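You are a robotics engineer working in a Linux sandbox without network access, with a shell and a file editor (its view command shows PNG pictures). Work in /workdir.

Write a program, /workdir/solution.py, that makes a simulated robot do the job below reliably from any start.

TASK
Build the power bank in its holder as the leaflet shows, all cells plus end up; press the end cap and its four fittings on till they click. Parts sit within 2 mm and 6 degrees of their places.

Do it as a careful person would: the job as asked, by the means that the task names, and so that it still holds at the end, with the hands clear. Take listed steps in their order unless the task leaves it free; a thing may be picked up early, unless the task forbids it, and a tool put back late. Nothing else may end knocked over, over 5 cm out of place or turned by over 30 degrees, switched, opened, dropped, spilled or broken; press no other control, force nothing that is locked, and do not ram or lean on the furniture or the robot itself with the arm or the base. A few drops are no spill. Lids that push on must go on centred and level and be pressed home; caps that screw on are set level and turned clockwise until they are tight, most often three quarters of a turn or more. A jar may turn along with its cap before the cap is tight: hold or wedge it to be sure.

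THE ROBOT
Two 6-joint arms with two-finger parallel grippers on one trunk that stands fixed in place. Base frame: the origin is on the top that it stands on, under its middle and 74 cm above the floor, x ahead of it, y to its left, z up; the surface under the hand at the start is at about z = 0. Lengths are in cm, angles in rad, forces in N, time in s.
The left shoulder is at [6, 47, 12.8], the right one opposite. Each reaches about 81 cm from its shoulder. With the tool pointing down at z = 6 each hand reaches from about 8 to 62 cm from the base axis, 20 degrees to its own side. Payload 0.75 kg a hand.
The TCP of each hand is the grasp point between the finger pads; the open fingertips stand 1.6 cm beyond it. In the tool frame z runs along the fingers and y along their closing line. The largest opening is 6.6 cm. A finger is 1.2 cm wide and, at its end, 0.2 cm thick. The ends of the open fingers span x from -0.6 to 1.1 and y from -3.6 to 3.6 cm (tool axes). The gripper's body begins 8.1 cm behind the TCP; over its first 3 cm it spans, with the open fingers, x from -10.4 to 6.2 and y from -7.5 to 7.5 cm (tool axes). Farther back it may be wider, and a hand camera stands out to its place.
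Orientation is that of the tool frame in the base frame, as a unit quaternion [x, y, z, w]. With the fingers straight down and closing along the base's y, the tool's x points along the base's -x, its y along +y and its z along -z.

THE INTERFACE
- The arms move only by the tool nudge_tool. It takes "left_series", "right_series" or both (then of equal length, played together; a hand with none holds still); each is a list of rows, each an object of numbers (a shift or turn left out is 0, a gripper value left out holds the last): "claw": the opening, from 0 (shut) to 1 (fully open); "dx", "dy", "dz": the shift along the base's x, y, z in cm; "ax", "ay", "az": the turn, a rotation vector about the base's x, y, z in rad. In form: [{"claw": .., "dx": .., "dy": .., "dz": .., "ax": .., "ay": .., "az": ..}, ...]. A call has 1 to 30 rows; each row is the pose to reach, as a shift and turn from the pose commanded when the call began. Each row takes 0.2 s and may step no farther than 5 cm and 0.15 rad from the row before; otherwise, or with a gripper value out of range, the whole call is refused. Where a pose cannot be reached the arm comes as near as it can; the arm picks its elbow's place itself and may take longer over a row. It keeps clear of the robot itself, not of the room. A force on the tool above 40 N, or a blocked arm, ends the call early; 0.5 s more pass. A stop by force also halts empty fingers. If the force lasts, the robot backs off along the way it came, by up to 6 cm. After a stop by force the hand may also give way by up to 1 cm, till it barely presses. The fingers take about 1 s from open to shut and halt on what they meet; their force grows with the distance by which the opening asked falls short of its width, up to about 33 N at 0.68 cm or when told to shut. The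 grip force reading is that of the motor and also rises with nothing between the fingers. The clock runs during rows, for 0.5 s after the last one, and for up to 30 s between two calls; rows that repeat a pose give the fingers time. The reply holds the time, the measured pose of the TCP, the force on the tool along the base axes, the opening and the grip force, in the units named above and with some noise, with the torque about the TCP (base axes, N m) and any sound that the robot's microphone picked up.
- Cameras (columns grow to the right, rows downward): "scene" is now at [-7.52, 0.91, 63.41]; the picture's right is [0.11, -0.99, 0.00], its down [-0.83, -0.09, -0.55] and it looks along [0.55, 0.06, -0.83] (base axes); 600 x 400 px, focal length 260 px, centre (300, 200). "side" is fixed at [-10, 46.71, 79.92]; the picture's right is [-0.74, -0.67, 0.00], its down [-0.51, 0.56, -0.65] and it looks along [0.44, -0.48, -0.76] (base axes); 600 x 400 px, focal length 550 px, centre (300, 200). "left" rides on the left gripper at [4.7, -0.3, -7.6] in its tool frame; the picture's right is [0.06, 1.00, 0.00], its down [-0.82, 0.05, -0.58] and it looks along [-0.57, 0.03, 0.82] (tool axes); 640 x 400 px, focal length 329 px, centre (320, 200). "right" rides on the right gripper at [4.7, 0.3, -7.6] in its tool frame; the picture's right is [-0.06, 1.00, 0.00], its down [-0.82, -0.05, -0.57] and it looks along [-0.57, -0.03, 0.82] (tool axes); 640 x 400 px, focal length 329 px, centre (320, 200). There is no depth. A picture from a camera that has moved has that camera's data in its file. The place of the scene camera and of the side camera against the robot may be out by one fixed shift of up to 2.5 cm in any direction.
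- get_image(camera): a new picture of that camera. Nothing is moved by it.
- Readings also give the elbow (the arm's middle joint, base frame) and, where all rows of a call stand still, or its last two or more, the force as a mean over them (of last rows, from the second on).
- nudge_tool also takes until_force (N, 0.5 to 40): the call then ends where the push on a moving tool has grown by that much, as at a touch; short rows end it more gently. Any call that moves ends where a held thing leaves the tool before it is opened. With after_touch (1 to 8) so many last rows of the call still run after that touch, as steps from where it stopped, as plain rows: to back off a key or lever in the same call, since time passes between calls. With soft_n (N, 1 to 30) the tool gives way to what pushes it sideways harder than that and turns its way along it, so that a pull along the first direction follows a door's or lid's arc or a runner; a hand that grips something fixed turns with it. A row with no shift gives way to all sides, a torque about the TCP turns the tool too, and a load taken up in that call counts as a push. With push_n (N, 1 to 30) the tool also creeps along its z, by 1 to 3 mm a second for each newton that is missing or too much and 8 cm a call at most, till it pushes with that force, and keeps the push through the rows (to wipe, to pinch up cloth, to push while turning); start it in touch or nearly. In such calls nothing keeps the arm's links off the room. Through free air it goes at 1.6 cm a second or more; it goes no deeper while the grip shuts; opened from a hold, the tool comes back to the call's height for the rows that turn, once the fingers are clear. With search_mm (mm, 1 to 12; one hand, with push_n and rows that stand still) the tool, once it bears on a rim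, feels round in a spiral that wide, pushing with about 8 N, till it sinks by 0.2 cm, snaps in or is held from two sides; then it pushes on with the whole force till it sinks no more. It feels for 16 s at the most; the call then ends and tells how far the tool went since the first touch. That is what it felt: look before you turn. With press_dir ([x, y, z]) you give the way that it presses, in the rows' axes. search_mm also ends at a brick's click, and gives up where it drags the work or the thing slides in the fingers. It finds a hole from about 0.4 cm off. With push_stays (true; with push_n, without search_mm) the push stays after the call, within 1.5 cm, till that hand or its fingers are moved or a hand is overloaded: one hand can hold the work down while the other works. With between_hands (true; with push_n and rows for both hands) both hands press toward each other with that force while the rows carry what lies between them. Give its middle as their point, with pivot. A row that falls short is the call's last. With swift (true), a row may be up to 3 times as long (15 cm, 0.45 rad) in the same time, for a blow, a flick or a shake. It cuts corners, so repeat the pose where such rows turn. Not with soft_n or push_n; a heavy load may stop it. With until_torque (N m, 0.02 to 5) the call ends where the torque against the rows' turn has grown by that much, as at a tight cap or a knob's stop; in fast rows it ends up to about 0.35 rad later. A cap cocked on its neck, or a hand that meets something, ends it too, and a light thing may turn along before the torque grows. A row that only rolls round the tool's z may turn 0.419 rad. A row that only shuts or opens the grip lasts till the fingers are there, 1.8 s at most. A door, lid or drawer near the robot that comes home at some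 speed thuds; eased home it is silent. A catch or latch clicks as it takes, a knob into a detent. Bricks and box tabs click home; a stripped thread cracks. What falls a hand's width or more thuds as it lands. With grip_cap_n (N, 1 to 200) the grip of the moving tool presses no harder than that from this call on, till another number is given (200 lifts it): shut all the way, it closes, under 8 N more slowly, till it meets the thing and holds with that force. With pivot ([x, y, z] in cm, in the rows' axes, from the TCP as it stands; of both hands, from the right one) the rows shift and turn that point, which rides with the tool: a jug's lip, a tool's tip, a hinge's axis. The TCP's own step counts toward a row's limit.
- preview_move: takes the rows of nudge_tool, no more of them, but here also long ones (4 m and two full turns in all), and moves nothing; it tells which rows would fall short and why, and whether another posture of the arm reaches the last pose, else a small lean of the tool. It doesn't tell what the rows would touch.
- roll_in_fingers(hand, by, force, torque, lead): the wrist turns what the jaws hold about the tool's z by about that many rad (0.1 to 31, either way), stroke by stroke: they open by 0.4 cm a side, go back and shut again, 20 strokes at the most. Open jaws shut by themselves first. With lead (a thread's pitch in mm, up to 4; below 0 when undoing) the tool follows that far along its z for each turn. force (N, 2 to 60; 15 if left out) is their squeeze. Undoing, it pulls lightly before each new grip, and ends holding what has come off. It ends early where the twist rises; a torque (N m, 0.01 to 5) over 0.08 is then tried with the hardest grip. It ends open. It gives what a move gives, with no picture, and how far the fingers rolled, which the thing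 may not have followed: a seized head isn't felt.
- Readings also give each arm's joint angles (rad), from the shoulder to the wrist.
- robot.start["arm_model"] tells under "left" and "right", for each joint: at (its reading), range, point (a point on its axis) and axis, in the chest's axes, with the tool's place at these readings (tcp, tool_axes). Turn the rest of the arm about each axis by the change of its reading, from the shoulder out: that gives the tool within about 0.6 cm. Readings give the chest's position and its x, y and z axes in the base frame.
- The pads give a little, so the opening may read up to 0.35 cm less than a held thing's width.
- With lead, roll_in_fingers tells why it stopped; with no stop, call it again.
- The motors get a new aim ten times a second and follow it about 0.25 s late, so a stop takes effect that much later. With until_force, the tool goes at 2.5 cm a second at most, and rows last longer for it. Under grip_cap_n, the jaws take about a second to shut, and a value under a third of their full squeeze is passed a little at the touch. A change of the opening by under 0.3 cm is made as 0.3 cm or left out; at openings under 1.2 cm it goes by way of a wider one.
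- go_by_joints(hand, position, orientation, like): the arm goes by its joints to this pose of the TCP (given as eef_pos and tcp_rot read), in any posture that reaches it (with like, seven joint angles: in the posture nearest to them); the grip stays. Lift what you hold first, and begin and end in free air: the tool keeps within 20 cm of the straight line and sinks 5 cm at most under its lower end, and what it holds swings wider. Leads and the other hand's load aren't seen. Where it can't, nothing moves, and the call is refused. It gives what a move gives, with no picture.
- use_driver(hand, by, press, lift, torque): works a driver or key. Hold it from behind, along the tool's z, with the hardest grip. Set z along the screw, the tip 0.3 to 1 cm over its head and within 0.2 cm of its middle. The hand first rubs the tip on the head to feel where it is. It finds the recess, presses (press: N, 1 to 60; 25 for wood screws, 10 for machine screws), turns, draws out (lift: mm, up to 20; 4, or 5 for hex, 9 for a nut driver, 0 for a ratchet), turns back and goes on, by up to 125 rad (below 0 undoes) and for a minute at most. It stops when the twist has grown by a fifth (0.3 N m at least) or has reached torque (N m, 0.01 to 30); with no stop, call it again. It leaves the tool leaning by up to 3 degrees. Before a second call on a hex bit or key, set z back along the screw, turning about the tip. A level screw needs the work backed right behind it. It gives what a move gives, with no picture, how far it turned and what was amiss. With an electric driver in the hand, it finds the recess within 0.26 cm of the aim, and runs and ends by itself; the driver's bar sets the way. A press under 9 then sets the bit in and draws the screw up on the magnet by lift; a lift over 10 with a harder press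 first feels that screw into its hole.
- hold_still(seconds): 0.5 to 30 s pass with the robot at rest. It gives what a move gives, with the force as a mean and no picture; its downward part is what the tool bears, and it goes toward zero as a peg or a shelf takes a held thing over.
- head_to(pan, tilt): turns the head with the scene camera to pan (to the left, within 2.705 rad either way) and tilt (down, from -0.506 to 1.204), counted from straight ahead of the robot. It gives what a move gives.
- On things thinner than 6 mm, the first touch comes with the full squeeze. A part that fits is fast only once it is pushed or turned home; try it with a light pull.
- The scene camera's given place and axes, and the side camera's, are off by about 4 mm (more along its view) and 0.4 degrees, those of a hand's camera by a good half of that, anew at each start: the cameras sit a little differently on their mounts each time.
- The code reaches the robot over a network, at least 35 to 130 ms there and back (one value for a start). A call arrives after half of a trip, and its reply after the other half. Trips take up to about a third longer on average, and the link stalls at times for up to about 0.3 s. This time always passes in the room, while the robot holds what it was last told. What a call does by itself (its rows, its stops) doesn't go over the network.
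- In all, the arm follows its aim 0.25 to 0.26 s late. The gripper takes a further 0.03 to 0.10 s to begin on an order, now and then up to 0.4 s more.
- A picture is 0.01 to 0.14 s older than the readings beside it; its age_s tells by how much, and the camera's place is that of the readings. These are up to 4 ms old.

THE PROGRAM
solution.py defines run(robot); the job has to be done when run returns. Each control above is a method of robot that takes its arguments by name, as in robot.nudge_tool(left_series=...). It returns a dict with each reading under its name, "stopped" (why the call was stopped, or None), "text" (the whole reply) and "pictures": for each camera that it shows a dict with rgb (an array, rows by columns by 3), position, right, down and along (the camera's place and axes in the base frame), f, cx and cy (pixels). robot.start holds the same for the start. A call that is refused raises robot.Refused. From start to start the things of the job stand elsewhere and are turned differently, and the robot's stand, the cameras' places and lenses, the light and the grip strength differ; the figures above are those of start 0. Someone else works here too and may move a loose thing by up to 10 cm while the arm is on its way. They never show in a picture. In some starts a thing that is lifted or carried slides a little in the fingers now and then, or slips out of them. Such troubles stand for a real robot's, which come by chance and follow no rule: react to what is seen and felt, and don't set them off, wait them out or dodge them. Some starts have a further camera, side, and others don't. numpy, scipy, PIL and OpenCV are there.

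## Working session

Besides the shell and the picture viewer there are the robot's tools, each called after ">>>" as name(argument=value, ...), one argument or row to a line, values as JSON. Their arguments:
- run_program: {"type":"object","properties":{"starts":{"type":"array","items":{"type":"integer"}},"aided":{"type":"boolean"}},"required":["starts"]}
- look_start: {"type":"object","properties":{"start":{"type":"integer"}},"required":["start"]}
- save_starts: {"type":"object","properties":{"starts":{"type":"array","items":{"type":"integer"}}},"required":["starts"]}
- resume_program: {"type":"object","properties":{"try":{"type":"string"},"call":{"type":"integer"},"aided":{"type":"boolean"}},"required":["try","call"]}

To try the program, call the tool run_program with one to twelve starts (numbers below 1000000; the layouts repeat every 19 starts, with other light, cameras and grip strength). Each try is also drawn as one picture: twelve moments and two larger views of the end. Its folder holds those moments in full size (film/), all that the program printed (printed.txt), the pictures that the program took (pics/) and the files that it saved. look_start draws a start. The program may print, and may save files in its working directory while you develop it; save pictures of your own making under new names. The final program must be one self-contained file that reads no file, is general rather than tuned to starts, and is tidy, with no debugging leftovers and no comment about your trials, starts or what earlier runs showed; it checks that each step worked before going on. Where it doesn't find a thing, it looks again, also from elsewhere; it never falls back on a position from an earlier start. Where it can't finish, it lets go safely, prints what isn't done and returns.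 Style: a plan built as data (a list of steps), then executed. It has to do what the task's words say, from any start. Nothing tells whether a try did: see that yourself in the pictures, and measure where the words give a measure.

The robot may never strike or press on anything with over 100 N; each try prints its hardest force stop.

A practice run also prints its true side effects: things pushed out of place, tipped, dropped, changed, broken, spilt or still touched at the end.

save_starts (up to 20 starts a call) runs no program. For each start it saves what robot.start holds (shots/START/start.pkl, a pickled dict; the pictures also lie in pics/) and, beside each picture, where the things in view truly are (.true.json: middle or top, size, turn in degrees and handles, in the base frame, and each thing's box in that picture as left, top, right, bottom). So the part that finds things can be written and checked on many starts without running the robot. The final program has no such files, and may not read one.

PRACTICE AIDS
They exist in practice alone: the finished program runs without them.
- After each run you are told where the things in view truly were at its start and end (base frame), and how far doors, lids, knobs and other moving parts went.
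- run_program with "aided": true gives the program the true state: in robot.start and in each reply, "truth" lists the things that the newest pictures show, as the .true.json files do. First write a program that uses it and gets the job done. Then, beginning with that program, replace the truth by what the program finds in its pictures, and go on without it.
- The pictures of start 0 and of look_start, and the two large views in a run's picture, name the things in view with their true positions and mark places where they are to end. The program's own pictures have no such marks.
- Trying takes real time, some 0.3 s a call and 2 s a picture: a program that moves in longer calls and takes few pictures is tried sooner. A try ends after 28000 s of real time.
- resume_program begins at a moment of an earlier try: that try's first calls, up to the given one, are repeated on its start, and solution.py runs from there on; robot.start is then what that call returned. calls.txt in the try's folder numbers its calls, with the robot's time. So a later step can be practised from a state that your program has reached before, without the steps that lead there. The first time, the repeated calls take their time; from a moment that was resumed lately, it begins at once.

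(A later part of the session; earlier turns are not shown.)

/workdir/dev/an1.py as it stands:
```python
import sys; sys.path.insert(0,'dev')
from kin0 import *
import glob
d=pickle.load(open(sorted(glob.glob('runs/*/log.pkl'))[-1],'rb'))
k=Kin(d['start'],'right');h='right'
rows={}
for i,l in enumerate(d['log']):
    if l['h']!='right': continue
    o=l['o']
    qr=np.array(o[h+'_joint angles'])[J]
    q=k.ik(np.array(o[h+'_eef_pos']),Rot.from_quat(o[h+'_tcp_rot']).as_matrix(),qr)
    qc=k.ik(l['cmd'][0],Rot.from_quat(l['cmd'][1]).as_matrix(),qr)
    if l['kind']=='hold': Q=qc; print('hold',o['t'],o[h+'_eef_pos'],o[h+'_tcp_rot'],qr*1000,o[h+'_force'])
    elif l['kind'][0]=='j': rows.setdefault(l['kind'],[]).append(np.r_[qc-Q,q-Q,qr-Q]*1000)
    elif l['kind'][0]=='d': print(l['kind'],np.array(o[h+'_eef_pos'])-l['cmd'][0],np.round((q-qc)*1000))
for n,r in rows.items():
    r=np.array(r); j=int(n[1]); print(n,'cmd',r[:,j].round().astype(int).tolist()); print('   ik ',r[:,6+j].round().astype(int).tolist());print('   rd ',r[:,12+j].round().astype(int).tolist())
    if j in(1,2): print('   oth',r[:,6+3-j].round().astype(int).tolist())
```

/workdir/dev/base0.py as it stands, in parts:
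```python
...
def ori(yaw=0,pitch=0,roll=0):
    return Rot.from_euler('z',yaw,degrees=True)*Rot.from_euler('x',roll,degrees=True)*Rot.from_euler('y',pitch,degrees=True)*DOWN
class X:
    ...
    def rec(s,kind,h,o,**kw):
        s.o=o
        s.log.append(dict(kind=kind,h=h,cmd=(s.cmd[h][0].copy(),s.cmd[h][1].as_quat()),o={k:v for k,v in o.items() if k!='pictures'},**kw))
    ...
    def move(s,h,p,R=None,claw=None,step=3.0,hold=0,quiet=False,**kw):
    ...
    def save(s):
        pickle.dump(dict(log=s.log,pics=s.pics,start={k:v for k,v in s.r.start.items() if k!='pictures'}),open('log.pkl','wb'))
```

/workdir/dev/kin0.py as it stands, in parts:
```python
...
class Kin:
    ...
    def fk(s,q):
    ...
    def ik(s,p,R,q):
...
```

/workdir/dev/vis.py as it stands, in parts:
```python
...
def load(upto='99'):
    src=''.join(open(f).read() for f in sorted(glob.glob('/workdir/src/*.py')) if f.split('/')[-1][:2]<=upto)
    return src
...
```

>>> run_program(
  starts=[0],
)

```text
start 0: the program ran to its end; ended at 197 s after 159 calls; force stops 0; side effects: none; picture: runs/006_start0/film.png
truly, at the start (base frame, cm): purple cell middle [17.3, 20.2, 0.9], turned 93.0 degrees; purple cell middle [6.2, 8.7, 3.3], turned -2.0 degrees; purple cell middle [22.1, 12.0, 3.6], turned 53.0 degrees; purple cell middle [53.1, 27.0, 0.9], turned -90.0 degrees; purple cell middle [32.0, 16.0, 3.9], turned -90.0 degrees; purple cell middle [32.0, 11.8, 3.9], turned -90.0 degrees; orange cell spacer middle [33.1, 31.6, 1.0], turned -105.0 degrees; contact strip middle [45.8, 23.5, 1.1], turned -92.0 degrees; green charge board middle [39.8, 7.5, 1.4], turned -88.0 degrees; charge gauge middle [45.8, 7.5, 1.3], turned -90.0 degrees; blue aluminium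 sleeve middle [42.8, -7.0, 3.8], turned -66.0 degrees; white end cap middle [37.8, -21.5, 1.5], turned -90.0 degrees; rubber port cover middle [20.4, 4.5, 0.9], turned -1.0 degrees; rubber port cover middle [17.5, -0.7, 0.6], turned -4.0 degrees; red power button middle [27.9, -20.4, 0.9], turned -126.0 degrees; yellow torch lens middle [23.5, -3.5, 0.9], turned -32.0 degrees
truly, at the end (base frame, cm): purple cell middle [17.3, 20.2, 0.9], turned 93.0 degrees; purple cell middle [6.2, 8.7, 3.3], turned -2.0 degrees; purple cell middle [22.1, 12.0, 3.6], turned 53.0 degrees; purple cell middle [53.1, 27.0, 0.9], turned -90.0 degrees; purple cell middle [32.0, 16.0, 3.9], turned -90.0 degrees; purple cell middle [32.0, 11.8, 3.9], turned -90.0 degrees; orange cell spacer middle [33.1, 31.6, 1.0], turned -105.0 degrees; contact strip middle [45.8, 23.5, 1.1], turned -92.0 degrees; green charge board middle [39.8, 7.5, 1.4], turned -88.0 degrees; charge gauge middle [45.8, 7.5, 1.3], turned -90.0 degrees; blue aluminium sleeve middle [42.8, -7.0, 3.8], turned -66.0 degrees; white end cap middle [37.8, -21.5, 1.5], turned -90.0 degrees; rubber port cover middle [20.4, 4.5, 0.9], turned -1.0 degrees; rubber port cover middle [17.5, -0.7, 0.6], turned -4.0 degrees; red power button middle [27.9, -20.4, 0.9], turned -126.0 degrees; yellow torch lens middle [23.5, -3.5, 0.9], turned -32.0 degrees
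```

```bash
cd /workdir; python3 dev/an1.py
```

```text
hold 6.2 [28.9, -4.13, 13.06] [-0.706, 0.708, 0.006, -0.027] [1068.  506. 1171.   26. 1515. -503.] [10.3, 17.9, 1.9]
hold 7.3 [28.9, -4.15, 13.07] [-0.706, 0.708, 0.006, -0.027] [1068.  504. 1171.   26. 1515. -503.] [8.6, 17.1, 2.5]
hold 8.5 [28.9, -4.16, 13.08] [-0.706, 0.708, 0.006, -0.027] [1068.  504. 1173.   26. 1515. -503.] [8.7, 16.0, 1.0]
hold 9.6 [28.9, -4.17, 13.1] [-0.706, 0.708, 0.006, -0.027] [1068.  504. 1173.   26. 1513. -503.] [7.5, 14.4, 1.1]
hold 12.3 [28.91, -4.18, 13.14] [-0.706, 0.708, 0.007, -0.027] [1068.  503. 1175.   28. 1513. -503.] [7.3, 12.7, 0.5]
hold 16.9 [28.92, -4.19, 13.21] [-0.705, 0.708, 0.007, -0.025] [1068.  499. 1175.   28. 1513. -503.] [5.2, 9.9, 0.5]
hold 25.6 [28.9, -4.25, 13.36] [-0.706, 0.708, 0.008, -0.024] [1068.  496. 1176.   28. 1511. -503.] [3.3, 7.9, -0.2]
dither0 [-0.14 -0.3  -0.12] [-10.  13. -16.  24.  36. -14.]
dither0 [-0.01 -0.2  -0.78] [-11.  32. -25.  22.  39. -10.]
dither0 [-0.09 -0.36 -0.85] [-11.  23.  -9.  21.  30. -14.]
dither0 [-0.  -0.3 -0.7] [-12.  26. -19.  21.  37. -11.]
dither1 [-0.   -0.22  0.05] [-11.  14. -23.  21.  37.  -9.]
dither1 [-0.08 -0.28 -0.27] [-10.  18. -19.  21.  37. -11.]
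dither1 [-0.11 -0.26 -0.41] [-10.  18. -15.  23.  32.  -9.]
dither1 [-0.11 -0.32 -0.28] [-11.  17. -17.  23.  38. -15.]
dither2 [-0.09 -0.21 -0.71] [ -9.  25. -16.  22.  31. -11.]
dither2 [-0.01 -0.21 -0.51] [-11.  23. -21.  23.  34. -13.]
dither2 [-0.04 -0.19 -0.21] [-11.  19. -23.  24.  37. -14.]
dither2 [-0.06 -0.26 -0.34] [-11.  21. -23.  24.  41. -10.]
j0 cmd [6, 12, 18, 15, 12, 9, 6, 3, 0, -3, -6, -9, -12, -9, -6, -3, 0, 3, 6, 9, 0]
   ik  [-8, -1, 3, 4, 2, 0, -4, -5, -10, -12, -15, -16, -19, -19, -19, -16, -16, -13, -10, -7, -10]
   rd  [-8, -1, 2, 4, 2, 0, -3, -5, -10, -12, -15, -17, -19, -21, -21, -17, -17, -14, -10, -7, -10]
j1 cmd [16, 32, 48, 40, 32, 24, 16, 8, 0, -8, -16, -24, -32, -24, -16, -8, 0, 8, 16, 24, 0]
   ik  [21, 27, 43, 43, 43, 43, 43, 42, 40, 32, 19, 13, 1, 1, 1, -2, 0, 0, 12, 18, 18]
   rd  [22, 27, 43, 43, 43, 43, 43, 43, 40, 33, 20, 15, 1, 1, 1, 1, 1, 3, 10, 19, 19]
   oth [-22, -22, -18, -19, -18, -18, -20, -20, -22, -19, -18, -20, -21, -21, -22, -18, -18, -15, -21, -17, -17]
j2 cmd [16, 32, 48, 40, 32, 24, 16, 8, 0, -8, -16, -24, -32, -24, -16, -8, 0, 8, 16, 24, 0]
   ik  [-5, 11, 23, 25, 23, 15, 2, -10, -19, -31, -34, -40, -48, -47, -48, -33, -29, -16, -6, -1, -9]
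   rd  [-6, 10, 24, 24, 22, 15, 3, -9, -18, -30, -35, -41, -48, -48, -48, -32, -28, -16, -6, 0, -9]
   oth [18, 18, 18, 17, 17, 17, 18, 17, 18, 17, 17, 17, 17, 16, 16, 17, 16, 16, 16, 16, 15]
j3 cmd [12, 24, 36, 30, 24, 18, 12, 6, 0, -6, -12, -18, -24, -18, -12, -6, 0, 6, 12, 18, 0]
   ik  [32, 44, 54, 52, 48, 46, 36, 36, 26, 26, 15, 7, 7, 7, 12, 12, 17, 26, 31, 38, 27]
   rd  [31, 44, 54, 54, 49, 45, 37, 35, 24, 24, 16, 7, 5, 5, 12, 12, 17, 24, 31, 37, 26]
j4 cmd [16, 32, 48, 40, 32, 24, 16, 8, 0, -8, -16, -24, -32, -24, -16, -8, 0, 8, 16, 24, 0]
   ik  [46, 59, 72, 76, 73, 63, 64, 51, 38, 41, 22, 23, 21, 19, 20, 28, 36, 37, 49, 54, 41]
   rd  [44, 60, 70, 76, 76, 63, 63, 51, 41, 39, 21, 21, 20, 18, 18, 28, 37, 37, 49, 53, 41]
j5 cmd [12, 24, 36, 30, 24, 18, 12, 6, 0, -6, -12, -18, -24, -18, -12, -6, 0, 6, 12, 18, 0]
   ik  [-4, 4, 23, 19, 19, 14, 4, 5, -4, -13, -22, -24, -32, -32, -27, -27, -18, -10, -7, -2, -4]
   rd  [-2, 5, 23, 19, 19, 14, 5, 3, -5, -11, -21, -25, -33, -33, -26, -26, -16, -11, -5, 0, -4]
```

```bash
cd /workdir; cat >> dev/an1.py <<'EOF'
print()
for n in ('j0','j4','j5'):
    r=np.array(rows[n]); print(n)
    for j in range(6): print('  ',j,(r[:,6+j]-r[:,j]).round().astype(int).tolist())
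for n in ('j0','j5'):
  print([ (np.array(l['o']['right_eef_pos'])-l['cmd'][0]).round(2).tolist() for l in d['log'] if l['kind']==n][:14])
EOF
python3 dev/an1.py | tail -24
```

```text
j0
   0 [-14, -13, -15, -11, -10, -9, -10, -8, -10, -9, -9, -7, -7, -10, -13, -13, -16, -16, -16, -16, -10]
   1 [25, 25, 25, 26, 25, 24, 25, 22, 23, 23, 22, 23, 23, 23, 23, 21, 23, 23, 20, 21, 21]
   2 [-20, -20, -21, -21, -21, -19, -23, -18, -21, -21, -18, -20, -22, -22, -23, -21, -24, -24, -18, -21, -21]
   3 [26, 22, 24, 24, 24, 25, 25, 25, 24, 26, 25, 24, 24, 24, 24, 24, 26, 28, 27, 27, 28]
   4 [35, 34, 34, 35, 34, 36, 40, 31, 37, 36, 33, 37, 40, 41, 41, 39, 39, 39, 32, 35, 38]
   5 [-11, -13, -13, -12, -20, -16, -17, -16, -17, -16, -17, -15, -15, -16, -13, -10, -15, -15, -15, -14, -15]
j4
   0 [-11, -10, -10, -11, -11, -11, -11, -10, -10, -11, -11, -11, -10, -11, -11, -11, -11, -10, -10, -11, -11]
   1 [13, 12, 14, 13, 11, 12, 13, 12, 11, 14, 13, 13, 14, 14, 14, 13, 12, 12, 12, 13, 12]
   2 [-20, -17, -17, -17, -17, -19, -21, -20, -19, -27, -25, -26, -27, -27, -26, -24, -23, -20, -19, -22, -19]
   3 [26, 24, 22, 23, 26, 25, 25, 23, 24, 25, 24, 24, 23, 25, 23, 24, 22, 21, 21, 22, 22]
   4 [30, 27, 24, 36, 41, 39, 48, 43, 38, 49, 38, 47, 53, 43, 36, 36, 36, 29, 33, 30, 41]
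   5 [-10, -9, -9, -10, -8, -9, -9, -9, -9, -10, -10, -10, -9, -10, -10, -10, -10, -9, -8, -9, -10]
j5
   0 [-11, -11, -11, -11, -10, -10, -11, -10, -11, -11, -11, -11, -11, -11, -11, -11, -11, -11, -11, -11, -11]
   1 [13, 12, 13, 13, 13, 13, 12, 12, 10, 12, 12, 11, 12, 11, 12, 12, 12, 12, 13, 12, 12]
   2 [-21, -19, -22, -20, -20, -18, -18, -18, -16, -19, -18, -19, -20, -18, -19, -20, -21, -21, -22, -20, -19]
   3 [22, 22, 22, 22, 22, 21, 22, 21, 23, 23, 27, 20, 25, 24, 22, 22, 23, 23, 22, 24, 22]
   4 [41, 39, 39, 36, 36, 32, 39, 36, 32, 36, 34, 35, 36, 34, 35, 35, 37, 37, 34, 39, 33]
   5 [-16, -20, -13, -11, -5, -4, -8, -1, -4, -7, -10, -6, -8, -14, -15, -21, -18, -16, -19, -20, -4]
[[0.06, -0.27, -0.63], [0.08, -0.26, -0.63], [0.13, -0.27, -0.61], [-0.03, -0.18, -0.59], [-0.07, -0.17, -0.6], [-0.16, -0.2, -0.59], [-0.15, -0.21, -0.54], [-0.16, -0.1, -0.53], [-0.1, -0.2, -0.5], [-0.19, -0.15, -0.49], [-0.16, -0.16, -0.51], [-0.24, -0.15, -0.48], [-0.25, -0.18, -0.44], [-0.12, -0.25, -0.42]]
[[-0.07, -0.34, 0.02], [-0.06, -0.33, 0.02], [-0.06, -0.28, 0.01], [-0.04, -0.25, -0.03], [-0.05, -0.25, -0.04], [-0.04, -0.22, -0.09], [-0.1, -0.35, -0.02], [-0.08, -0.28, -0.01], [-0.07, -0.27, -0.01], [-0.06, -0.26, -0.01], [-0.1, -0.23, -0.02], [0.0, -0.29, 0.01], [-0.09, -0.24, 0.02], [-0.08, -0.24, 0.04]]
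```

```bash
cd /workdir; cat dev/base0.py dev/kin0.py > solution.py; cat >> solution.py <<'EOF'
def run(robot):
    x=X(robot); h='right'; K=Kin(robot.start,h)
    _m=x.move
    x.move=lambda *a,**k:_m(*a,**{**k,'quiet':True})
    x.move(h,[29,-4,14],ori(90),hold=2)
    def q0(): return K.ik(x.cmd[h][0],x.cmd[h][1].as_matrix(),np.array(x.o[h+'_joint angles'])[J])
    def path(qs,tag):
        p0,R0=x.cmd[h]; rows=[]
        for q in qs:
            p,R,_=K.fk(q); d=p-p0; rv=(Rot.from_matrix(R)*R0.inv()).as_rotvec()
            rows.append(dict(dx=d[0],dy=d[1],dz=d[2],ax=rv[0],ay=rv[1],az=rv[2]))
        o=robot.nudge_tool(right_series=rows); x.cmd[h]=[p,Rot.from_matrix(R)]; x.rec(tag,h,o)
    Q=q0()
    for i in range(12):
        x.rec('zero',h,robot.nudge_tool(right_series=[dict(dx=0.0)]))
    for i in range(30):
        Q[0]+=0.0007; path([Q],'fine0')
    for i in range(30):
        Q[4]+=0.002; path([Q],'fine4')
    for i in range(12):
        Q[4]+=0.002; path([Q]*4,'fine4long')
    for i in range(12):
        path([Q+np.eye(6)[4]*0.002*(k+1)/4 for k in range(4)],'fine4ramp'); Q[4]+=0.002
    for i in range(24):
        Q[1]-=0.002; path([Q],'fine1')
    x.save()
EOF
cat > dev/an1.py <<'EOF'
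import sys; sys.path.insert(0,'dev')
from kin0 import *
import glob
d=pickle.load(open(sorted(glob.glob('runs/*/log.pkl'))[-1],'rb'))
k=Kin(d['start'],'right');h='right'
rows={}
for i,l in enumerate(d['log']):
    if l['h']!='right': continue
    o=l['o']
    qr=np.array(o[h+'_joint angles'])[J]
    qc=k.ik(l['cmd'][0],Rot.from_quat(l['cmd'][1]).as_matrix(),qr)
    if l['kind']=='move': Q=qc; continue
    rows.setdefault(l['kind'],[]).append(np.r_[(qc-Q)*1000,(qr-Q)*1000,np.array(o[h+'_eef_pos'])*100-[2900,-400,1400]])
for n,r in rows.items():
    r=np.array(r); print(n)
    for j in range(9): 
        print('  ',j,' '.join(str(int(round(v))) for v in r[:,6+j]))
EOF
```

```text
(no output)
```

>>> run_program(
  starts=[0],
)

```text
start 0: the program ran to its end; ended at 121 s after 121 calls; force stops 0; side effects: none; picture: runs/007_start0/film.png
truly, at the start (base frame, cm): purple cell middle [17.3, 20.2, 0.9], turned 93.0 degrees; purple cell middle [6.2, 8.7, 3.3], turned -2.0 degrees; purple cell middle [22.1, 12.0, 3.6], turned 53.0 degrees; purple cell middle [53.1, 27.0, 0.9], turned -90.0 degrees; purple cell middle [32.0, 16.0, 3.9], turned -90.0 degrees; purple cell middle [32.0, 11.8, 3.9], turned -90.0 degrees; orange cell spacer middle [33.1, 31.6, 1.0], turned -105.0 degrees; contact strip middle [45.8, 23.5, 1.1], turned -92.0 degrees; green charge board middle [39.8, 7.5, 1.4], turned -88.0 degrees; charge gauge middle [45.8, 7.5, 1.3], turned -90.0 degrees; blue aluminium sleeve middle [42.8, -7.0, 3.8], turned -66.0 degrees; white end cap middle [37.8, -21.5, 1.5], turned -90.0 degrees; rubber port cover middle [20.4, 4.5, 0.9], turned -1.0 degrees; rubber port cover middle [17.5, -0.7, 0.6], turned -4.0 degrees; red power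 button middle [27.9, -20.4, 0.9], turned -126.0 degrees; yellow torch lens middle [23.5, -3.5, 0.9], turned -32.0 degrees
truly, at the end (base frame, cm): purple cell middle [17.3, 20.2, 0.9], turned 93.0 degrees; purple cell middle [6.2, 8.7, 3.3], turned -2.0 degrees; purple cell middle [22.1, 12.0, 3.6], turned 53.0 degrees; purple cell middle [53.1, 27.0, 0.9], turned -90.0 degrees; purple cell middle [32.0, 16.0, 3.9], turned -90.0 degrees; purple cell middle [32.0, 11.8, 3.9], turned -90.0 degrees; orange cell spacer middle [33.1, 31.6, 1.0], turned -105.0 degrees; contact strip middle [45.8, 23.5, 1.1], turned -92.0 degrees; green charge board middle [39.8, 7.5, 1.4], turned -88.0 degrees; charge gauge middle [45.8, 7.5, 1.3], turned -90.0 degrees; blue aluminium sleeve middle [42.8, -7.0, 3.8], turned -66.0 degrees; white end cap middle [37.8, -21.5, 1.5], turned -90.0 degrees; rubber port cover middle [20.4, 4.5, 0.9], turned -1.0 degrees; rubber port cover middle [17.5, -0.7, 0.6], turned -4.0 degrees; red power button middle [27.9, -20.4, 0.9], turned -126.0 degrees; yellow torch lens middle [23.5, -3.5, 0.9], turned -32.0 degrees
```

```bash
cd /workdir; python3 dev/an1.py
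```

```text
zero
   0 -8 -8 -8 -8 -8 -8 -8 -8 -10 -10 -10 -10
   1 34 34 34 33 33 33 33 31 31 31 31 29
   2 -21 -21 -20 -20 -20 -20 -18 -18 -18 -18 -18 -18
   3 23 23 23 23 23 23 23 23 23 23 23 23
   4 34 34 34 34 34 32 32 32 32 32 32 32
   5 -11 -11 -11 -11 -11 -11 -11 -12 -12 -12 -12 -12
   6 -13 -13 -13 -13 -13 -13 -12 -12 -12 -12 -12 -12
   7 -11 -12 -13 -14 -15 -15 -15 -15 -16 -16 -17 -20
   8 -100 -100 -99 -98 -97 -96 -95 -94 -93 -92 -90 -89
fine0
   0 -10 -10 -10 -10 -10 -10 -10 -8 -8 -7 -5 -5 -5 -5 -3 -3 -3 -3 -1 -1 -1 2 4 4 4 4 4 7 7 9
   1 29 29 29 27 27 27 27 27 26 26 26 26 26 24 24 24 24 24 24 24 24 22 22 22 22 22 22 22 22 22
   2 -18 -18 -16 -16 -16 -16 -16 -16 -16 -16 -18 -18 -18 -18 -18 -20 -20 -20 -20 -21 -21 -21 -21 -21 -23 -23 -25 -25 -25 -27
   3 23 23 24 24 24 24 24 24 24 24 24 26 26 26 26 26 26 26 26 26 26 26 26 26 26 26 26 26 26 26
   4 32 32 32 32 32 32 32 32 32 32 32 32 32 32 32 32 32 32 32 34 34 34 37 37 37 37 37 39 39 39
   5 -12 -12 -12 -12 -12 -12 -12 -12 -12 -11 -9 -12 -14 -14 -14 -14 -14 -14 -14 -14 -14 -12 -12 -14 -14 -14 -14 -14 -14 -14
   6 -12 -12 -12 -14 -15 -15 -14 -16 -17 -23 -31 -36 -36 -38 -43 -43 -43 -44 -48 -48 -49 -65 -73 -74 -78 -78 -78 -88 -88 -96
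   7 -21 -21 -21 -19 -19 -18 -17 -16 -16 -11 -9 -6 -5 -3 0 2 2 3 5 6 7 18 13 14 17 19 20 26 27 31
   8 -87 -85 -84 -82 -80 -77 -76 -75 -74 -72 -70 -68 -65 -64 -62 -59 -56 -54 -52 -49 -48 -45 -44 -41 -36 -33 -31 -29 -27 -24
fine4
   0 9 9 9 9 11 11 11 11 11 11 11 11 11 11 11 11 11 11 11 11 11 11 11 11 11 11 11 11 11 11
   1 22 22 22 20 20 20 20 20 20 20 20 20 20 20 19 19 19 19 19 19 19 19 19 17 17 17 17 17 17 17
   2 -27 -27 -21 -21 -25 -25 -27 -25 -25 -30 -30 -28 -23 -21 -21 -21 -21 -21 -21 -18 -16 -18 -18 -18 -18 -18 -18 -18 -18 -18
   3 26 26 26 26 23 23 23 23 23 23 23 23 23 23 23 23 23 23 23 23 23 23 23 23 23 23 23 23 23 23
   4 39 39 39 39 49 49 49 49 49 62 60 60 56 56 69 69 67 67 67 67 67 79 81 81 81 81 81 88 90 90
   5 -14 -14 -14 -14 -12 -12 -12 -12 -12 -12 -12 -12 -12 -12 -12 -12 -12 -12 -12 -12 -12 -12 -12 -12 -12 -12 -12 -12 -12 -12
   6 -97 -97 -101 -101 -107 -107 -108 -108 -109 -115 -115 -115 -120 -120 -133 -133 -133 -133 -134 -133 -134 -147 -146 -146 -147 -147 -147 -155 -155 -155
   7 32 32 26 26 11 12 12 12 12 2 4 3 -8 -8 -26 -26 -25 -27 -28 -33 -35 -56 -55 -56 -56 -56 -57 -74 -74 -75
   8 -22 -22 -35 -34 -20 -19 -17 -18 -18 -6 -6 -7 -25 -24 -24 -23 -23 -24 -24 -28 -32 -25 -23 -22 -22 -22 -21 -19 -18 -17
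fine4long
   0 11 11 11 11 11 11 11 11 11 11 11 11
   1 17 15 15 15 15 15 15 13 13 13 13 13
   2 -18 -16 -16 -14 -14 -14 -11 -11 -9 -9 -11 -11
   3 23 23 23 23 23 24 24 24 21 21 21 21
   4 90 90 90 97 97 97 97 97 100 102 111 112
   5 -12 -12 -12 -12 -12 -12 -12 -12 -12 -12 -12 -12
   6 -156 -157 -158 -165 -165 -166 -169 -169 -166 -167 -177 -178
   7 -76 -78 -79 -91 -91 -92 -100 -102 -112 -113 -129 -128
   8 -17 -17 -18 -18 -17 -16 -23 -24 -21 -20 -16 -13
fine4ramp
   0 11 11 11 11 11 11 11 11 11 11 11 11
   1 13 13 12 12 12 12 12 10 10 10 10 10
   2 -11 -11 -7 -6 -6 -6 -6 -6 -6 -6 -2 0
   3 21 21 21 21 24 21 21 21 21 21 21 21
   4 112 112 112 112 112 116 117 117 126 126 124 124
   5 -12 -12 -12 -12 -14 -14 -14 -14 -9 -9 -9 -9
   6 -178 -179 -182 -184 -190 -190 -191 -192 -198 -199 -203 -204
   7 -127 -128 -136 -139 -139 -150 -152 -152 -165 -166 -169 -171
   8 -11 -11 -20 -22 -23 -21 -19 -16 -15 -16 -22 -24
fine1
   0 11 11 11 11 11 11 11 11 11 11 11 11 11 11 11 11 11 11 11 11 11 11 11 11
   1 10 8 8 8 8 8 8 8 6 6 6 6 5 5 3 3 1 -4 -4 -4 -6 -7 -7 -9
   2 0 0 0 0 -2 -6 -7 -7 -7 -7 -7 -7 -7 -9 -9 -9 -9 -13 -13 -13 -13 -13 -13 -14
   3 21 21 21 21 21 21 21 21 21 21 21 21 21 23 23 23 23 23 23 23 23 23 23 23
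   4 124 124 128 131 131 135 138 133 133 133 135 137 137 137 137 137 138 133 133 137 137 137 137 138
   5 -9 -9 -9 -9 -9 -9 -9 -9 -9 -9 -9 -9 -9 -9 -9 -9 -9 -9 -9 -9 -9 -9 -9 -9
   6 -205 -205 -208 -210 -209 -208 -209 -204 -204 -204 -206 -207 -206 -206 -207 -207 -208 -199 -200 -201 -201 -203 -203 -201
   7 -171 -171 -178 -182 -181 -182 -184 -172 -172 -172 -175 -176 -176 -175 -177 -176 -179 -164 -164 -170 -170 -170 -171 -172
   8 -24 -23 -19 -15 -13 -3 5 6 8 10 12 15 17 23 30 34 39 73 75 80 83 92 95 103
```

```bash
cd /workdir
cat dev/base0.py dev/kin0.py > solution.py; cat >> solution.py <<'EOF'
def run(robot):
    x=X(robot); h='right'; K=Kin(robot.start,h)
    _m=x.move
    x.move=lambda *a,**k:_m(*a,**{**k,'quiet':True})
    x.move(h,[29,-4,14],ori(90),hold=2)
    def q0(): return K.ik(x.cmd[h][0],x.cmd[h][1].as_matrix(),np.array(x.o[h+'_joint angles'])[J])
    def go(q,tag):
        p,R,_=K.fk(q); t=time.time()
        o=robot.go_by_joints(hand=h,position=p.tolist(),orientation=Rot.from_matrix(R).as_quat().tolist(),like=np.insert(q,2,0).tolist())
        x.cmd[h]=[p,Rot.from_matrix(R)]; x.rec(tag,h,o); x.save()
        return o,time.time()-t
    Q=q0()
    for i in range(5):
        o,t=go(Q,'zero'); print(o['t'],round(t,2),o['stopped'])
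    print([k for k in o if not k.startswith(('left','right_','chest'))])
    for i in range(16):
        Q[0]+=0.0007; go(Q,'fine0')
    for i in range(16):
        Q[4]+=0.002; go(Q,'fine4')
    for i in range(24):
        Q[1]-=0.002; go(Q,'fine1')
    for i in range(20):
        Q[2]+=0.0015*(1 if i<10 else -1); go(Q,'fine2')
    x.save()
EOF
```

```text
(no output)
```

>>> run_program(
  starts=[0],
)

```text
start 0: the program ran to its end; ended at 73 s after 82 calls; force stops 0; side effects: none; picture: runs/008_start0/film.png
truly, at the start (base frame, cm): purple cell middle [17.3, 20.2, 0.9], turned 93.0 degrees; purple cell middle [6.2, 8.7, 3.3], turned -2.0 degrees; purple cell middle [22.1, 12.0, 3.6], turned 53.0 degrees; purple cell middle [53.1, 27.0, 0.9], turned -90.0 degrees; purple cell middle [32.0, 16.0, 3.9], turned -90.0 degrees; purple cell middle [32.0, 11.8, 3.9], turned -90.0 degrees; orange cell spacer middle [33.1, 31.6, 1.0], turned -105.0 degrees; contact strip middle [45.8, 23.5, 1.1], turned -92.0 degrees; green charge board middle [39.8, 7.5, 1.4], turned -88.0 degrees; charge gauge middle [45.8, 7.5, 1.3], turned -90.0 degrees; blue aluminium sleeve middle [42.8, -7.0, 3.8], turned -66.0 degrees; white end cap middle [37.8, -21.5, 1.5], turned -90.0 degrees; rubber port cover middle [20.4, 4.5, 0.9], turned -1.0 degrees; rubber port cover middle [17.5, -0.7, 0.6], turned -4.0 degrees; red power button middle [27.9, -20.4, 0.9], turned -126.0 degrees; yellow torch lens middle [23.5, -3.5, 0.9], turned -32.0 degrees
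truly, at the end (base frame, cm): purple cell middle [17.3, 20.2, 0.9], turned 93.0 degrees; purple cell middle [6.2, 8.7, 3.3], turned -2.0 degrees; purple cell middle [22.1, 12.0, 3.6], turned 53.0 degrees; purple cell middle [53.1, 27.0, 0.9], turned -90.0 degrees; purple cell middle [32.0, 16.0, 3.9], turned -90.0 degrees; purple cell middle [32.0, 11.8, 3.9], turned -90.0 degrees; orange cell spacer middle [33.1, 31.6, 1.0], turned -105.0 degrees; contact strip middle [45.8, 23.5, 1.1], turned -92.0 degrees; green charge board middle [39.8, 7.5, 1.4], turned -88.0 degrees; charge gauge middle [45.8, 7.5, 1.3], turned -90.0 degrees; blue aluminium sleeve middle [42.8, -7.0, 3.8], turned -66.0 degrees; white end cap middle [37.8, -21.5, 1.5], turned -90.0 degrees; rubber port cover middle [20.4, 4.5, 0.9], turned -1.0 degrees; rubber port cover middle [17.5, -0.7, 0.6], turned -4.0 degrees; red power button middle [27.9, -20.4, 0.9], turned -126.0 degrees; yellow torch lens middle [23.5, -3.5, 0.9], turned -32.0 degrees
4.5 0.38 None
5.3 0.35 None
6.2 0.64 None
7.0 0.36 None
7.9 0.34 None
['stopped', 'text', 't', 'head pan, tilt', 'pictures']
```

```bash
cd /workdir; python3 dev/an1.py
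```

```text
zero
   0 -5 -5 -5 -5 -3
   1 34 34 34 34 34
   2 -2 -2 0 0 0
   3 3 3 3 3 3
   4 6 6 6 4 4
   5 -5 -5 -5 -5 -5
   6 8 9 8 7 6
   7 -11 -11 -12 -12 -13
   8 -159 -160 -161 -161 -161
fine0
   0 -3 -3 -1 -1 -1 0 0 0 2 4 4 7 7 7 9 9
   1 33 33 33 33 33 33 31 31 31 31 31 31 31 31 29 29
   2 0 1 1 1 1 1 1 1 3 3 3 3 3 3 3 5
   3 3 3 3 3 3 3 3 3 3 3 3 -3 -3 -3 -3 -3
   4 4 4 4 4 4 2 2 2 2 2 2 2 1 1 1 1
   5 -5 -5 -4 -2 -2 0 0 0 0 2 2 2 2 2 2 2
   6 5 4 -5 -6 -7 -14 -15 -16 -17 -26 -28 -32 -34 -36 -38 -41
   7 -13 -13 -6 -6 -6 -3 -3 -2 -2 1 2 5 7 8 10 11
   8 -161 -160 -160 -160 -160 -159 -159 -158 -157 -156 -155 -155 -154 -154 -154 -154
fine4
   0 9 11 11 11 11 11 11 11 11 11 11 11 11 11 11 11
   1 29 29 29 29 29 29 27 27 27 27 27 27 27 27 27 27
   2 5 8 8 8 8 8 8 8 8 8 10 10 8 7 7 7
   3 -3 -3 -3 -3 2 2 -2 -2 -2 -2 -2 -2 -2 -2 -2 -2
   4 1 -1 -1 -1 2 2 11 13 13 13 13 13 27 28 28 28
   5 2 2 2 2 2 2 2 2 2 2 2 2 2 2 2 2
   6 -41 -48 -49 -49 -61 -61 -62 -63 -63 -64 -66 -67 -79 -79 -79 -79
   7 11 9 9 9 6 5 -14 -14 -14 -14 -18 -19 -41 -40 -40 -38
   8 -154 -164 -163 -162 -159 -158 -157 -155 -154 -154 -158 -158 -151 -148 -146 -144
fine1
   0 11 11 11 11 11 11 11 11 11 11 11 11 11 11 11 11 11 11 11 11 11 11 11 11
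   1 26 26 26 26 26 26 26 24 24 24 24 22 19 19 15 13 10 10 6 6 5 3 -4 -4
   2 7 7 7 3 3 3 3 3 3 3 3 3 3 3 3 3 3 3 3 3 3 3 3 3
   3 -2 -2 -2 -2 -2 -2 -2 -2 -2 -2 -2 -2 -2 -2 -2 -2 -2 -2 -2 -2 -2 -2 -2 -2
   4 28 28 32 37 34 34 34 30 28 28 30 32 32 32 32 32 32 32 32 32 32 32 32 32
   5 2 2 2 2 2 2 2 2 2 2 2 2 2 2 2 2 2 2 2 2 2 2 2 2
   6 -80 -80 -82 -86 -82 -82 -82 -75 -75 -75 -78 -78 -79 -79 -80 -81 -82 -82 -82 -82 -81 -82 -82 -83
   7 -39 -39 -44 -47 -43 -42 -42 -33 -32 -32 -36 -37 -38 -38 -36 -36 -37 -37 -37 -37 -39 -39 -38 -39
   8 -144 -143 -142 -130 -129 -127 -125 -120 -120 -118 -119 -116 -95 -92 -74 -72 -56 -53 -39 -36 -24 -20 13 14
fine2
   0 11 11 11 11 11 11 11 11 11 11 11 11 11 11 11 11 11 11 11 11
   1 -6 -6 -6 -7 -7 -7 -7 -9 -9 -9 -9 -11 -11 -11 -11 -13 -13 -13 -13 -13
   2 5 5 7 8 8 10 12 19 19 20 22 22 22 22 20 17 12 12 10 10
   3 -2 -2 -2 -2 2 2 2 2 0 0 0 0 0 0 0 0 0 -2 -2 -2
   4 32 32 30 30 30 30 30 28 28 28 27 27 27 27 28 32 34 34 34 32
   5 2 2 2 2 2 2 2 2 2 2 2 2 2 2 2 2 2 2 2 2
   6 -83 -83 -84 -84 -89 -91 -93 -99 -97 -99 -98 -98 -98 -97 -98 -100 -95 -93 -93 -90
   7 -39 -40 -42 -43 -46 -49 -53 -61 -63 -65 -67 -67 -66 -65 -67 -66 -59 -58 -57 -52
   8 16 17 15 13 15 14 9 -8 -7 -10 -16 -13 -11 -8 3 13 29 33 34 37
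```

```bash
cd /workdir; cat dev/base0.py dev/kin0.py > solution.py; cat >> solution.py <<'EOF'
def run(robot):
    x=X(robot); h='right'
    _m=x.move
    x.move=lambda *a,**k:_m(*a,**{**k,'quiet':True})
    x.move(h,[6,-3,24],ori(90),hold=2)
    x.move(h,[46,-47,12],ori(90),hold=2)
    def seq(key,d,n):
        out=[]
        for i in range(n):
            o=robot.nudge_tool(right_series=[{key:d}])
            out.append(np.r_[np.array(o[h+'_eef_pos'])*100,np.array(o[h+'_joint angles'])[J]*1000])
        out=np.array(out); res.append((key,d,out))
    res=[]
    seq('dy',0.3,2); seq('dy',0.02,25); seq('dy',-0.02,30)
    seq('dx',0.3,2); seq('dx',0.02,25)
    seq('ay',0.02,2); seq('ay',0.0012,30); seq('ay',-0.0012,30)
    seq('az',0.02,2); seq('az',0.0012,30)
    pickle.dump(res,open('res.pkl','wb'))
EOF
cat > dev/an2.py <<'EOF'
import glob,pickle,numpy as np
res=pickle.load(open(sorted(glob.glob('runs/*/res.pkl'))[-1],'rb'))
for key,d,o in res:
    if len(o)<3: last=o[-1]; continue
    print(key,d)
    for j in range(9):
        v=np.round(o[:,j]-last[j]).astype(int)
        if np.ptp(v)>2: print('  ',(list('xyz')+list('012345'))[j],' '.join(map(str,v)))
EOF
sed -i 's/    x.move(h,\[6,-3,24\],ori(90),hold=2)\n//' solution.py; sed -i '/\[6,-3,24\]/d; s/\[46,-47,12\]/[44,-47,22]/' solution.py
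```

```text
(no output)
```

>>> run_program(
  starts=[0],
)

```text
start 0: the program ran to its end; ended at 156 s after 179 calls; force stops 0; side effects: none; picture: runs/009_start0/film.png
truly, at the start (base frame, cm): purple cell middle [17.3, 20.2, 0.9], turned 93.0 degrees; purple cell middle [6.2, 8.7, 3.3], turned -2.0 degrees; purple cell middle [22.1, 12.0, 3.6], turned 53.0 degrees; purple cell middle [53.1, 27.0, 0.9], turned -90.0 degrees; purple cell middle [32.0, 16.0, 3.9], turned -90.0 degrees; purple cell middle [32.0, 11.8, 3.9], turned -90.0 degrees; orange cell spacer middle [33.1, 31.6, 1.0], turned -105.0 degrees; contact strip middle [45.8, 23.5, 1.1], turned -92.0 degrees; green charge board middle [39.8, 7.5, 1.4], turned -88.0 degrees; charge gauge middle [45.8, 7.5, 1.3], turned -90.0 degrees; blue aluminium sleeve middle [42.8, -7.0, 3.8], turned -66.0 degrees; white end cap middle [37.8, -21.5, 1.5], turned -90.0 degrees; rubber port cover middle [20.4, 4.5, 0.9], turned -1.0 degrees; rubber port cover middle [17.5, -0.7, 0.6], turned -4.0 degrees; red power button middle [27.9, -20.4, 0.9], turned -126.0 degrees; yellow torch lens middle [23.5, -3.5, 0.9], turned -32.0 degrees
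truly, at the end (base frame, cm): purple cell middle [17.3, 20.2, 0.9], turned 93.0 degrees; purple cell middle [6.2, 8.7, 3.3], turned -2.0 degrees; purple cell middle [22.1, 12.0, 3.6], turned 53.0 degrees; purple cell middle [53.1, 27.0, 0.9], turned -90.0 degrees; purple cell middle [32.0, 16.0, 3.9], turned -90.0 degrees; purple cell middle [32.0, 11.8, 3.9], turned -90.0 degrees; orange cell spacer middle [33.1, 31.6, 1.0], turned -105.0 degrees; contact strip middle [45.8, 23.5, 1.1], turned -92.0 degrees; green charge board middle [39.8, 7.5, 1.4], turned -88.0 degrees; charge gauge middle [45.8, 7.5, 1.3], turned -90.0 degrees; blue aluminium sleeve middle [42.8, -7.0, 3.8], turned -66.0 degrees; white end cap middle [37.8, -21.5, 1.5], turned -90.0 degrees; rubber port cover middle [20.4, 4.5, 0.9], turned -1.0 degrees; rubber port cover middle [17.5, -0.7, 0.6], turned -4.0 degrees; red power button middle [27.9, -20.4, 0.9], turned -126.0 degrees; yellow torch lens middle [23.5, -3.5, 0.9], turned -32.0 degrees
```

```bash
cd /workdir; python3 dev/an2.py
```

```text
dy 0.02
   x 1 1 2 3 4 5 6 6 7 7 8 8 9 8 8 9 8 8 8 9 9 10 13 13 11
   y 3 6 7 7 8 8 10 23 24 25 26 26 28 26 27 28 40 42 42 44 45 45 45 47 59
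   z 1 4 6 7 8 9 9 8 9 9 9 9 9 9 9 9 11 11 10 10 11 11 11 10 9
   0 1 1 1 1 3 3 3 7 7 7 7 7 7 8 8 8 10 12 12 12 12 12 12 14 15
   1 0 0 2 2 2 2 2 2 2 2 2 2 4 4 4 4 4 4 4 4 4 4 4 6 6
   2 -2 -2 -4 -4 -6 -6 -6 -6 -6 -7 -7 -7 -7 -7 -7 -7 -7 -9 -9 -9 -9 -9 -9 -9 -9
   4 0 2 2 2 2 2 2 4 4 4 4 4 4 4 4 4 4 4 4 4 4 4 4 4 4
   5 2 2 2 2 2 2 3 5 5 7 7 7 7 7 7 9 10 10 10 12 12 12 12 12 16
dy -0.02
   x 12 11 11 10 10 10 10 9 10 10 10 10 10 10 10 10 10 10 10 10 10 10 10 10 9 10 10 10 13 13
   y 61 61 61 61 61 60 62 53 51 50 50 50 49 49 48 37 36 36 35 35 34 34 33 33 23 22 21 21 12 11
   z 9 8 6 5 4 4 2 2 2 2 3 3 3 2 2 2 1 0 0 0 0 0 0 0 -1 -1 -1 -1 0 0
   0 17 17 17 17 17 17 17 14 14 14 14 14 14 14 14 10 10 10 10 10 10 10 10 10 7 7 7 7 3 3
   5 16 16 16 16 16 16 16 14 14 14 14 14 14 14 14 10 10 10 10 10 10 10 10 10 7 7 7 7 3 3
dx 0.02
   x 2 3 5 6 7 8 9 11 12 13 14 16 18 20 22 24 26 29 34 36 39 40 43 45 44
   y -1 -2 -2 -4 -4 -4 -4 -3 -1 -1 -1 -1 -5 -5 -5 -4 -4 -4 -2 -2 -1 -2 -2 -2 -2
   z 2 3 0 1 2 3 3 0 -1 0 1 -2 -1 -2 0 1 3 2 0 -1 -2 -2 -3 -4 -2
   1 0 0 2 2 2 2 2 4 4 5 5 5 5 7 7 9 9 11 11 12 14 14 14 16 16
   2 -2 -2 -2 -4 -4 -4 -5 -5 -5 -7 -7 -7 -9 -9 -11 -12 -12 -14 -16 -16 -18 -18 -19 -19 -21
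   4 0 0 0 0 0 0 0 0 2 2 2 2 2 2 2 2 4 4 4 4 4 4 4 4 5
ay 0.0012
   x 3 4 5 5 6 1 2 3 2 5 2 3 4 7 8 3 0 1 2 4 5 6 0 1 2 3 4 4 8 7
   y -1 -1 -1 0 0 -1 -1 -1 -1 -1 -1 -1 -1 0 0 1 1 1 1 0 0 0 0 0 -2 -4 -4 -4 -2 -2
   z 1 2 3 3 3 3 4 6 4 4 4 5 6 7 8 -6 -4 -2 -1 1 2 3 3 5 6 7 7 7 -2 0
   1 5 5 5 5 5 7 7 7 9 11 11 11 12 12 12 19 19 19 19 19 19 21 21 21 21 21 21 23 26 26
   2 -5 -7 -7 -7 -7 -9 -9 -11 -12 -14 -14 -16 -16 -16 -18 -23 -23 -23 -25 -25 -26 -26 -26 -28 -28 -30 -30 -30 -32 -33
   4 5 5 5 7 7 10 10 10 14 14 17 17 17 17 17 28 31 31 31 31 31 31 35 37 37 37 37 37 38 42
ay -0.0012
   x 8 9 8 9 10 11 14 16 16 16 18 20 20 20 31 30 29 29 24 23 23 30 30 30 30 37 36 35 35 34
   y -2 -2 -2 -2 -2 -2 -4 -4 -4 -5 -5 -4 -4 -5 -3 -3 -3 -3 -3 -4 -4 -11 -11 -10 -10 -5 -5 -5 -5 -5
   z 2 3 4 5 6 6 7 6 5 4 2 -1 -1 -2 -19 -21 -22 -23 -24 -24 -25 -29 -30 -30 -31 -56 -57 -57 -58 -58
   1 28 28 28 28 28 28 28 28 28 28 28 30 30 30 30 30 28 28 28 28 28 28 28 28 28 28 28 28 26 26
   2 -35 -35 -37 -37 -37 -39 -39 -39 -37 -37 -37 -37 -37 -37 -30 -30 -30 -28 -28 -28 -28 -26 -26 -26 -26 -18 -16 -16 -16 -16
   3 0 0 0 0 0 0 0 2 2 2 2 2 2 2 2 2 2 2 2 2 2 -1 -1 -1 -1 0 0 0 0 0
   4 42 42 42 42 44 44 42 40 40 40 38 38 38 38 28 28 28 28 28 26 26 24 24 24 24 10 10 10 10 10
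az 0.0012
   x -1 -2 -4 -5 -5 -5 -5 -6 -6 -6 -7 -5 -5 -6 -6 -6 -7 -7 -7 -7 -9 -9 -9 -8 -9 -9 -9 -10 -10 -11
   y 0 0 -8 -7 -6 -6 -5 -5 -5 -5 -4 -6 -6 -6 -5 -5 -5 -5 -4 -4 -3 -4 -3 -3 -3 -4 -4 -4 -3 -3
   z 1 1 1 1 3 4 5 5 6 6 6 6 6 7 7 8 8 9 9 10 14 15 16 17 17 18 18 18 18 17
   1 0 0 0 0 -1 -1 -1 -1 -1 -1 -1 -1 -1 -1 -1 -1 -3 -3 -3 -3 -3 -3 -3 -3 -3 -3 -3 -3 -3 -5
   3 0 0 -5 -5 -5 -5 -5 -5 -5 -5 -5 -5 -5 -5 -5 -5 -5 -5 -5 -5 -5 -3 -3 -3 -3 -3 -3 -3 -3 -3
   5 0 0 -3 -3 -3 -3 -7 -9 -9 -9 -12 -12 -14 -14 -14 -17 -17 -17 -17 -24 -24 -24 -28 -30 -30 -30 -30 -30 -35 -35
```

```bash
cd /workdir; cat dev/base0.py dev/kin0.py > solution.py; cat >> solution.py <<'EOF'
def run(robot):
    x=X(robot); h='right'
    _m=x.move
    x.move=lambda *a,**k:_m(*a,**{**k,'quiet':True})
    x.move(h,[44,-47,22],ori(90),hold=2)
    def seq(key,d,n,ex=None):
        out=[]
        for i in range(n):
            rows=[{key:d}] if ex is None else [{key:d,**ex},{key:d}]
            o=robot.nudge_tool(right_series=rows)
            out.append(np.r_[np.array(o[h+'_eef_pos'])*100,np.array(o[h+'_joint angles'])[J]*1000])
        out=np.array(out); res.append((key+str(ex),d,out))
    res=[]
    seq('dy',0.3,2); seq('dy',0.02,25,dict(dz=0.45))
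    seq('dy',0.3,2); seq('dy',0.06,25)
    seq('dy',0.3,2); seq('dy',0.25,20)
    seq('ay',0.02,2); seq('ay',0.0012,30,dict(dz=0.45))
    seq('dz',-1,2); seq('dz',-0.05,25)
    seq('dz',-1,2); seq('dz',-0.3,20)
    pickle.dump(res,open('res.pkl','wb'))
EOF
```

```text
(no output)
```

>>> run_program(
  starts=[0],
)

```text
start 0: the program ran to its end; ended at 149 s after 158 calls; force stops 0; side effects: none; picture: runs/010_start0/film.png
truly, at the start (base frame, cm): purple cell middle [17.3, 20.2, 0.9], turned 93.0 degrees; purple cell middle [6.2, 8.7, 3.3], turned -2.0 degrees; purple cell middle [22.1, 12.0, 3.6], turned 53.0 degrees; purple cell middle [53.1, 27.0, 0.9], turned -90.0 degrees; purple cell middle [32.0, 16.0, 3.9], turned -90.0 degrees; purple cell middle [32.0, 11.8, 3.9], turned -90.0 degrees; orange cell spacer middle [33.1, 31.6, 1.0], turned -105.0 degrees; contact strip middle [45.8, 23.5, 1.1], turned -92.0 degrees; green charge board middle [39.8, 7.5, 1.4], turned -88.0 degrees; charge gauge middle [45.8, 7.5, 1.3], turned -90.0 degrees; blue aluminium sleeve middle [42.8, -7.0, 3.8], turned -66.0 degrees; white end cap middle [37.8, -21.5, 1.5], turned -90.0 degrees; rubber port cover middle [20.4, 4.5, 0.9], turned -1.0 degrees; rubber port cover middle [17.5, -0.7, 0.6], turned -4.0 degrees; red power button middle [27.9, -20.4, 0.9], turned -126.0 degrees; yellow torch lens middle [23.5, -3.5, 0.9], turned -32.0 degrees
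truly, at the end (base frame, cm): purple cell middle [17.3, 20.2, 0.9], turned 93.0 degrees; purple cell middle [6.2, 8.7, 3.3], turned -2.0 degrees; purple cell middle [22.1, 12.0, 3.6], turned 53.0 degrees; purple cell middle [53.1, 27.0, 0.9], turned -90.0 degrees; purple cell middle [32.0, 16.0, 3.9], turned -90.0 degrees; purple cell middle [32.0, 11.8, 3.9], turned -90.0 degrees; orange cell spacer middle [33.1, 31.6, 1.0], turned -105.0 degrees; contact strip middle [45.8, 23.5, 1.1], turned -92.0 degrees; green charge board middle [39.8, 7.5, 1.4], turned -88.0 degrees; charge gauge middle [45.8, 7.5, 1.3], turned -90.0 degrees; blue aluminium sleeve middle [42.8, -7.0, 3.8], turned -66.0 degrees; white end cap middle [37.8, -21.5, 1.5], turned -90.0 degrees; rubber port cover middle [20.4, 4.5, 0.9], turned -1.0 degrees; rubber port cover middle [17.5, -0.7, 0.6], turned -4.0 degrees; red power button middle [27.9, -20.4, 0.9], turned -126.0 degrees; yellow torch lens middle [23.5, -3.5, 0.9], turned -32.0 degrees
```

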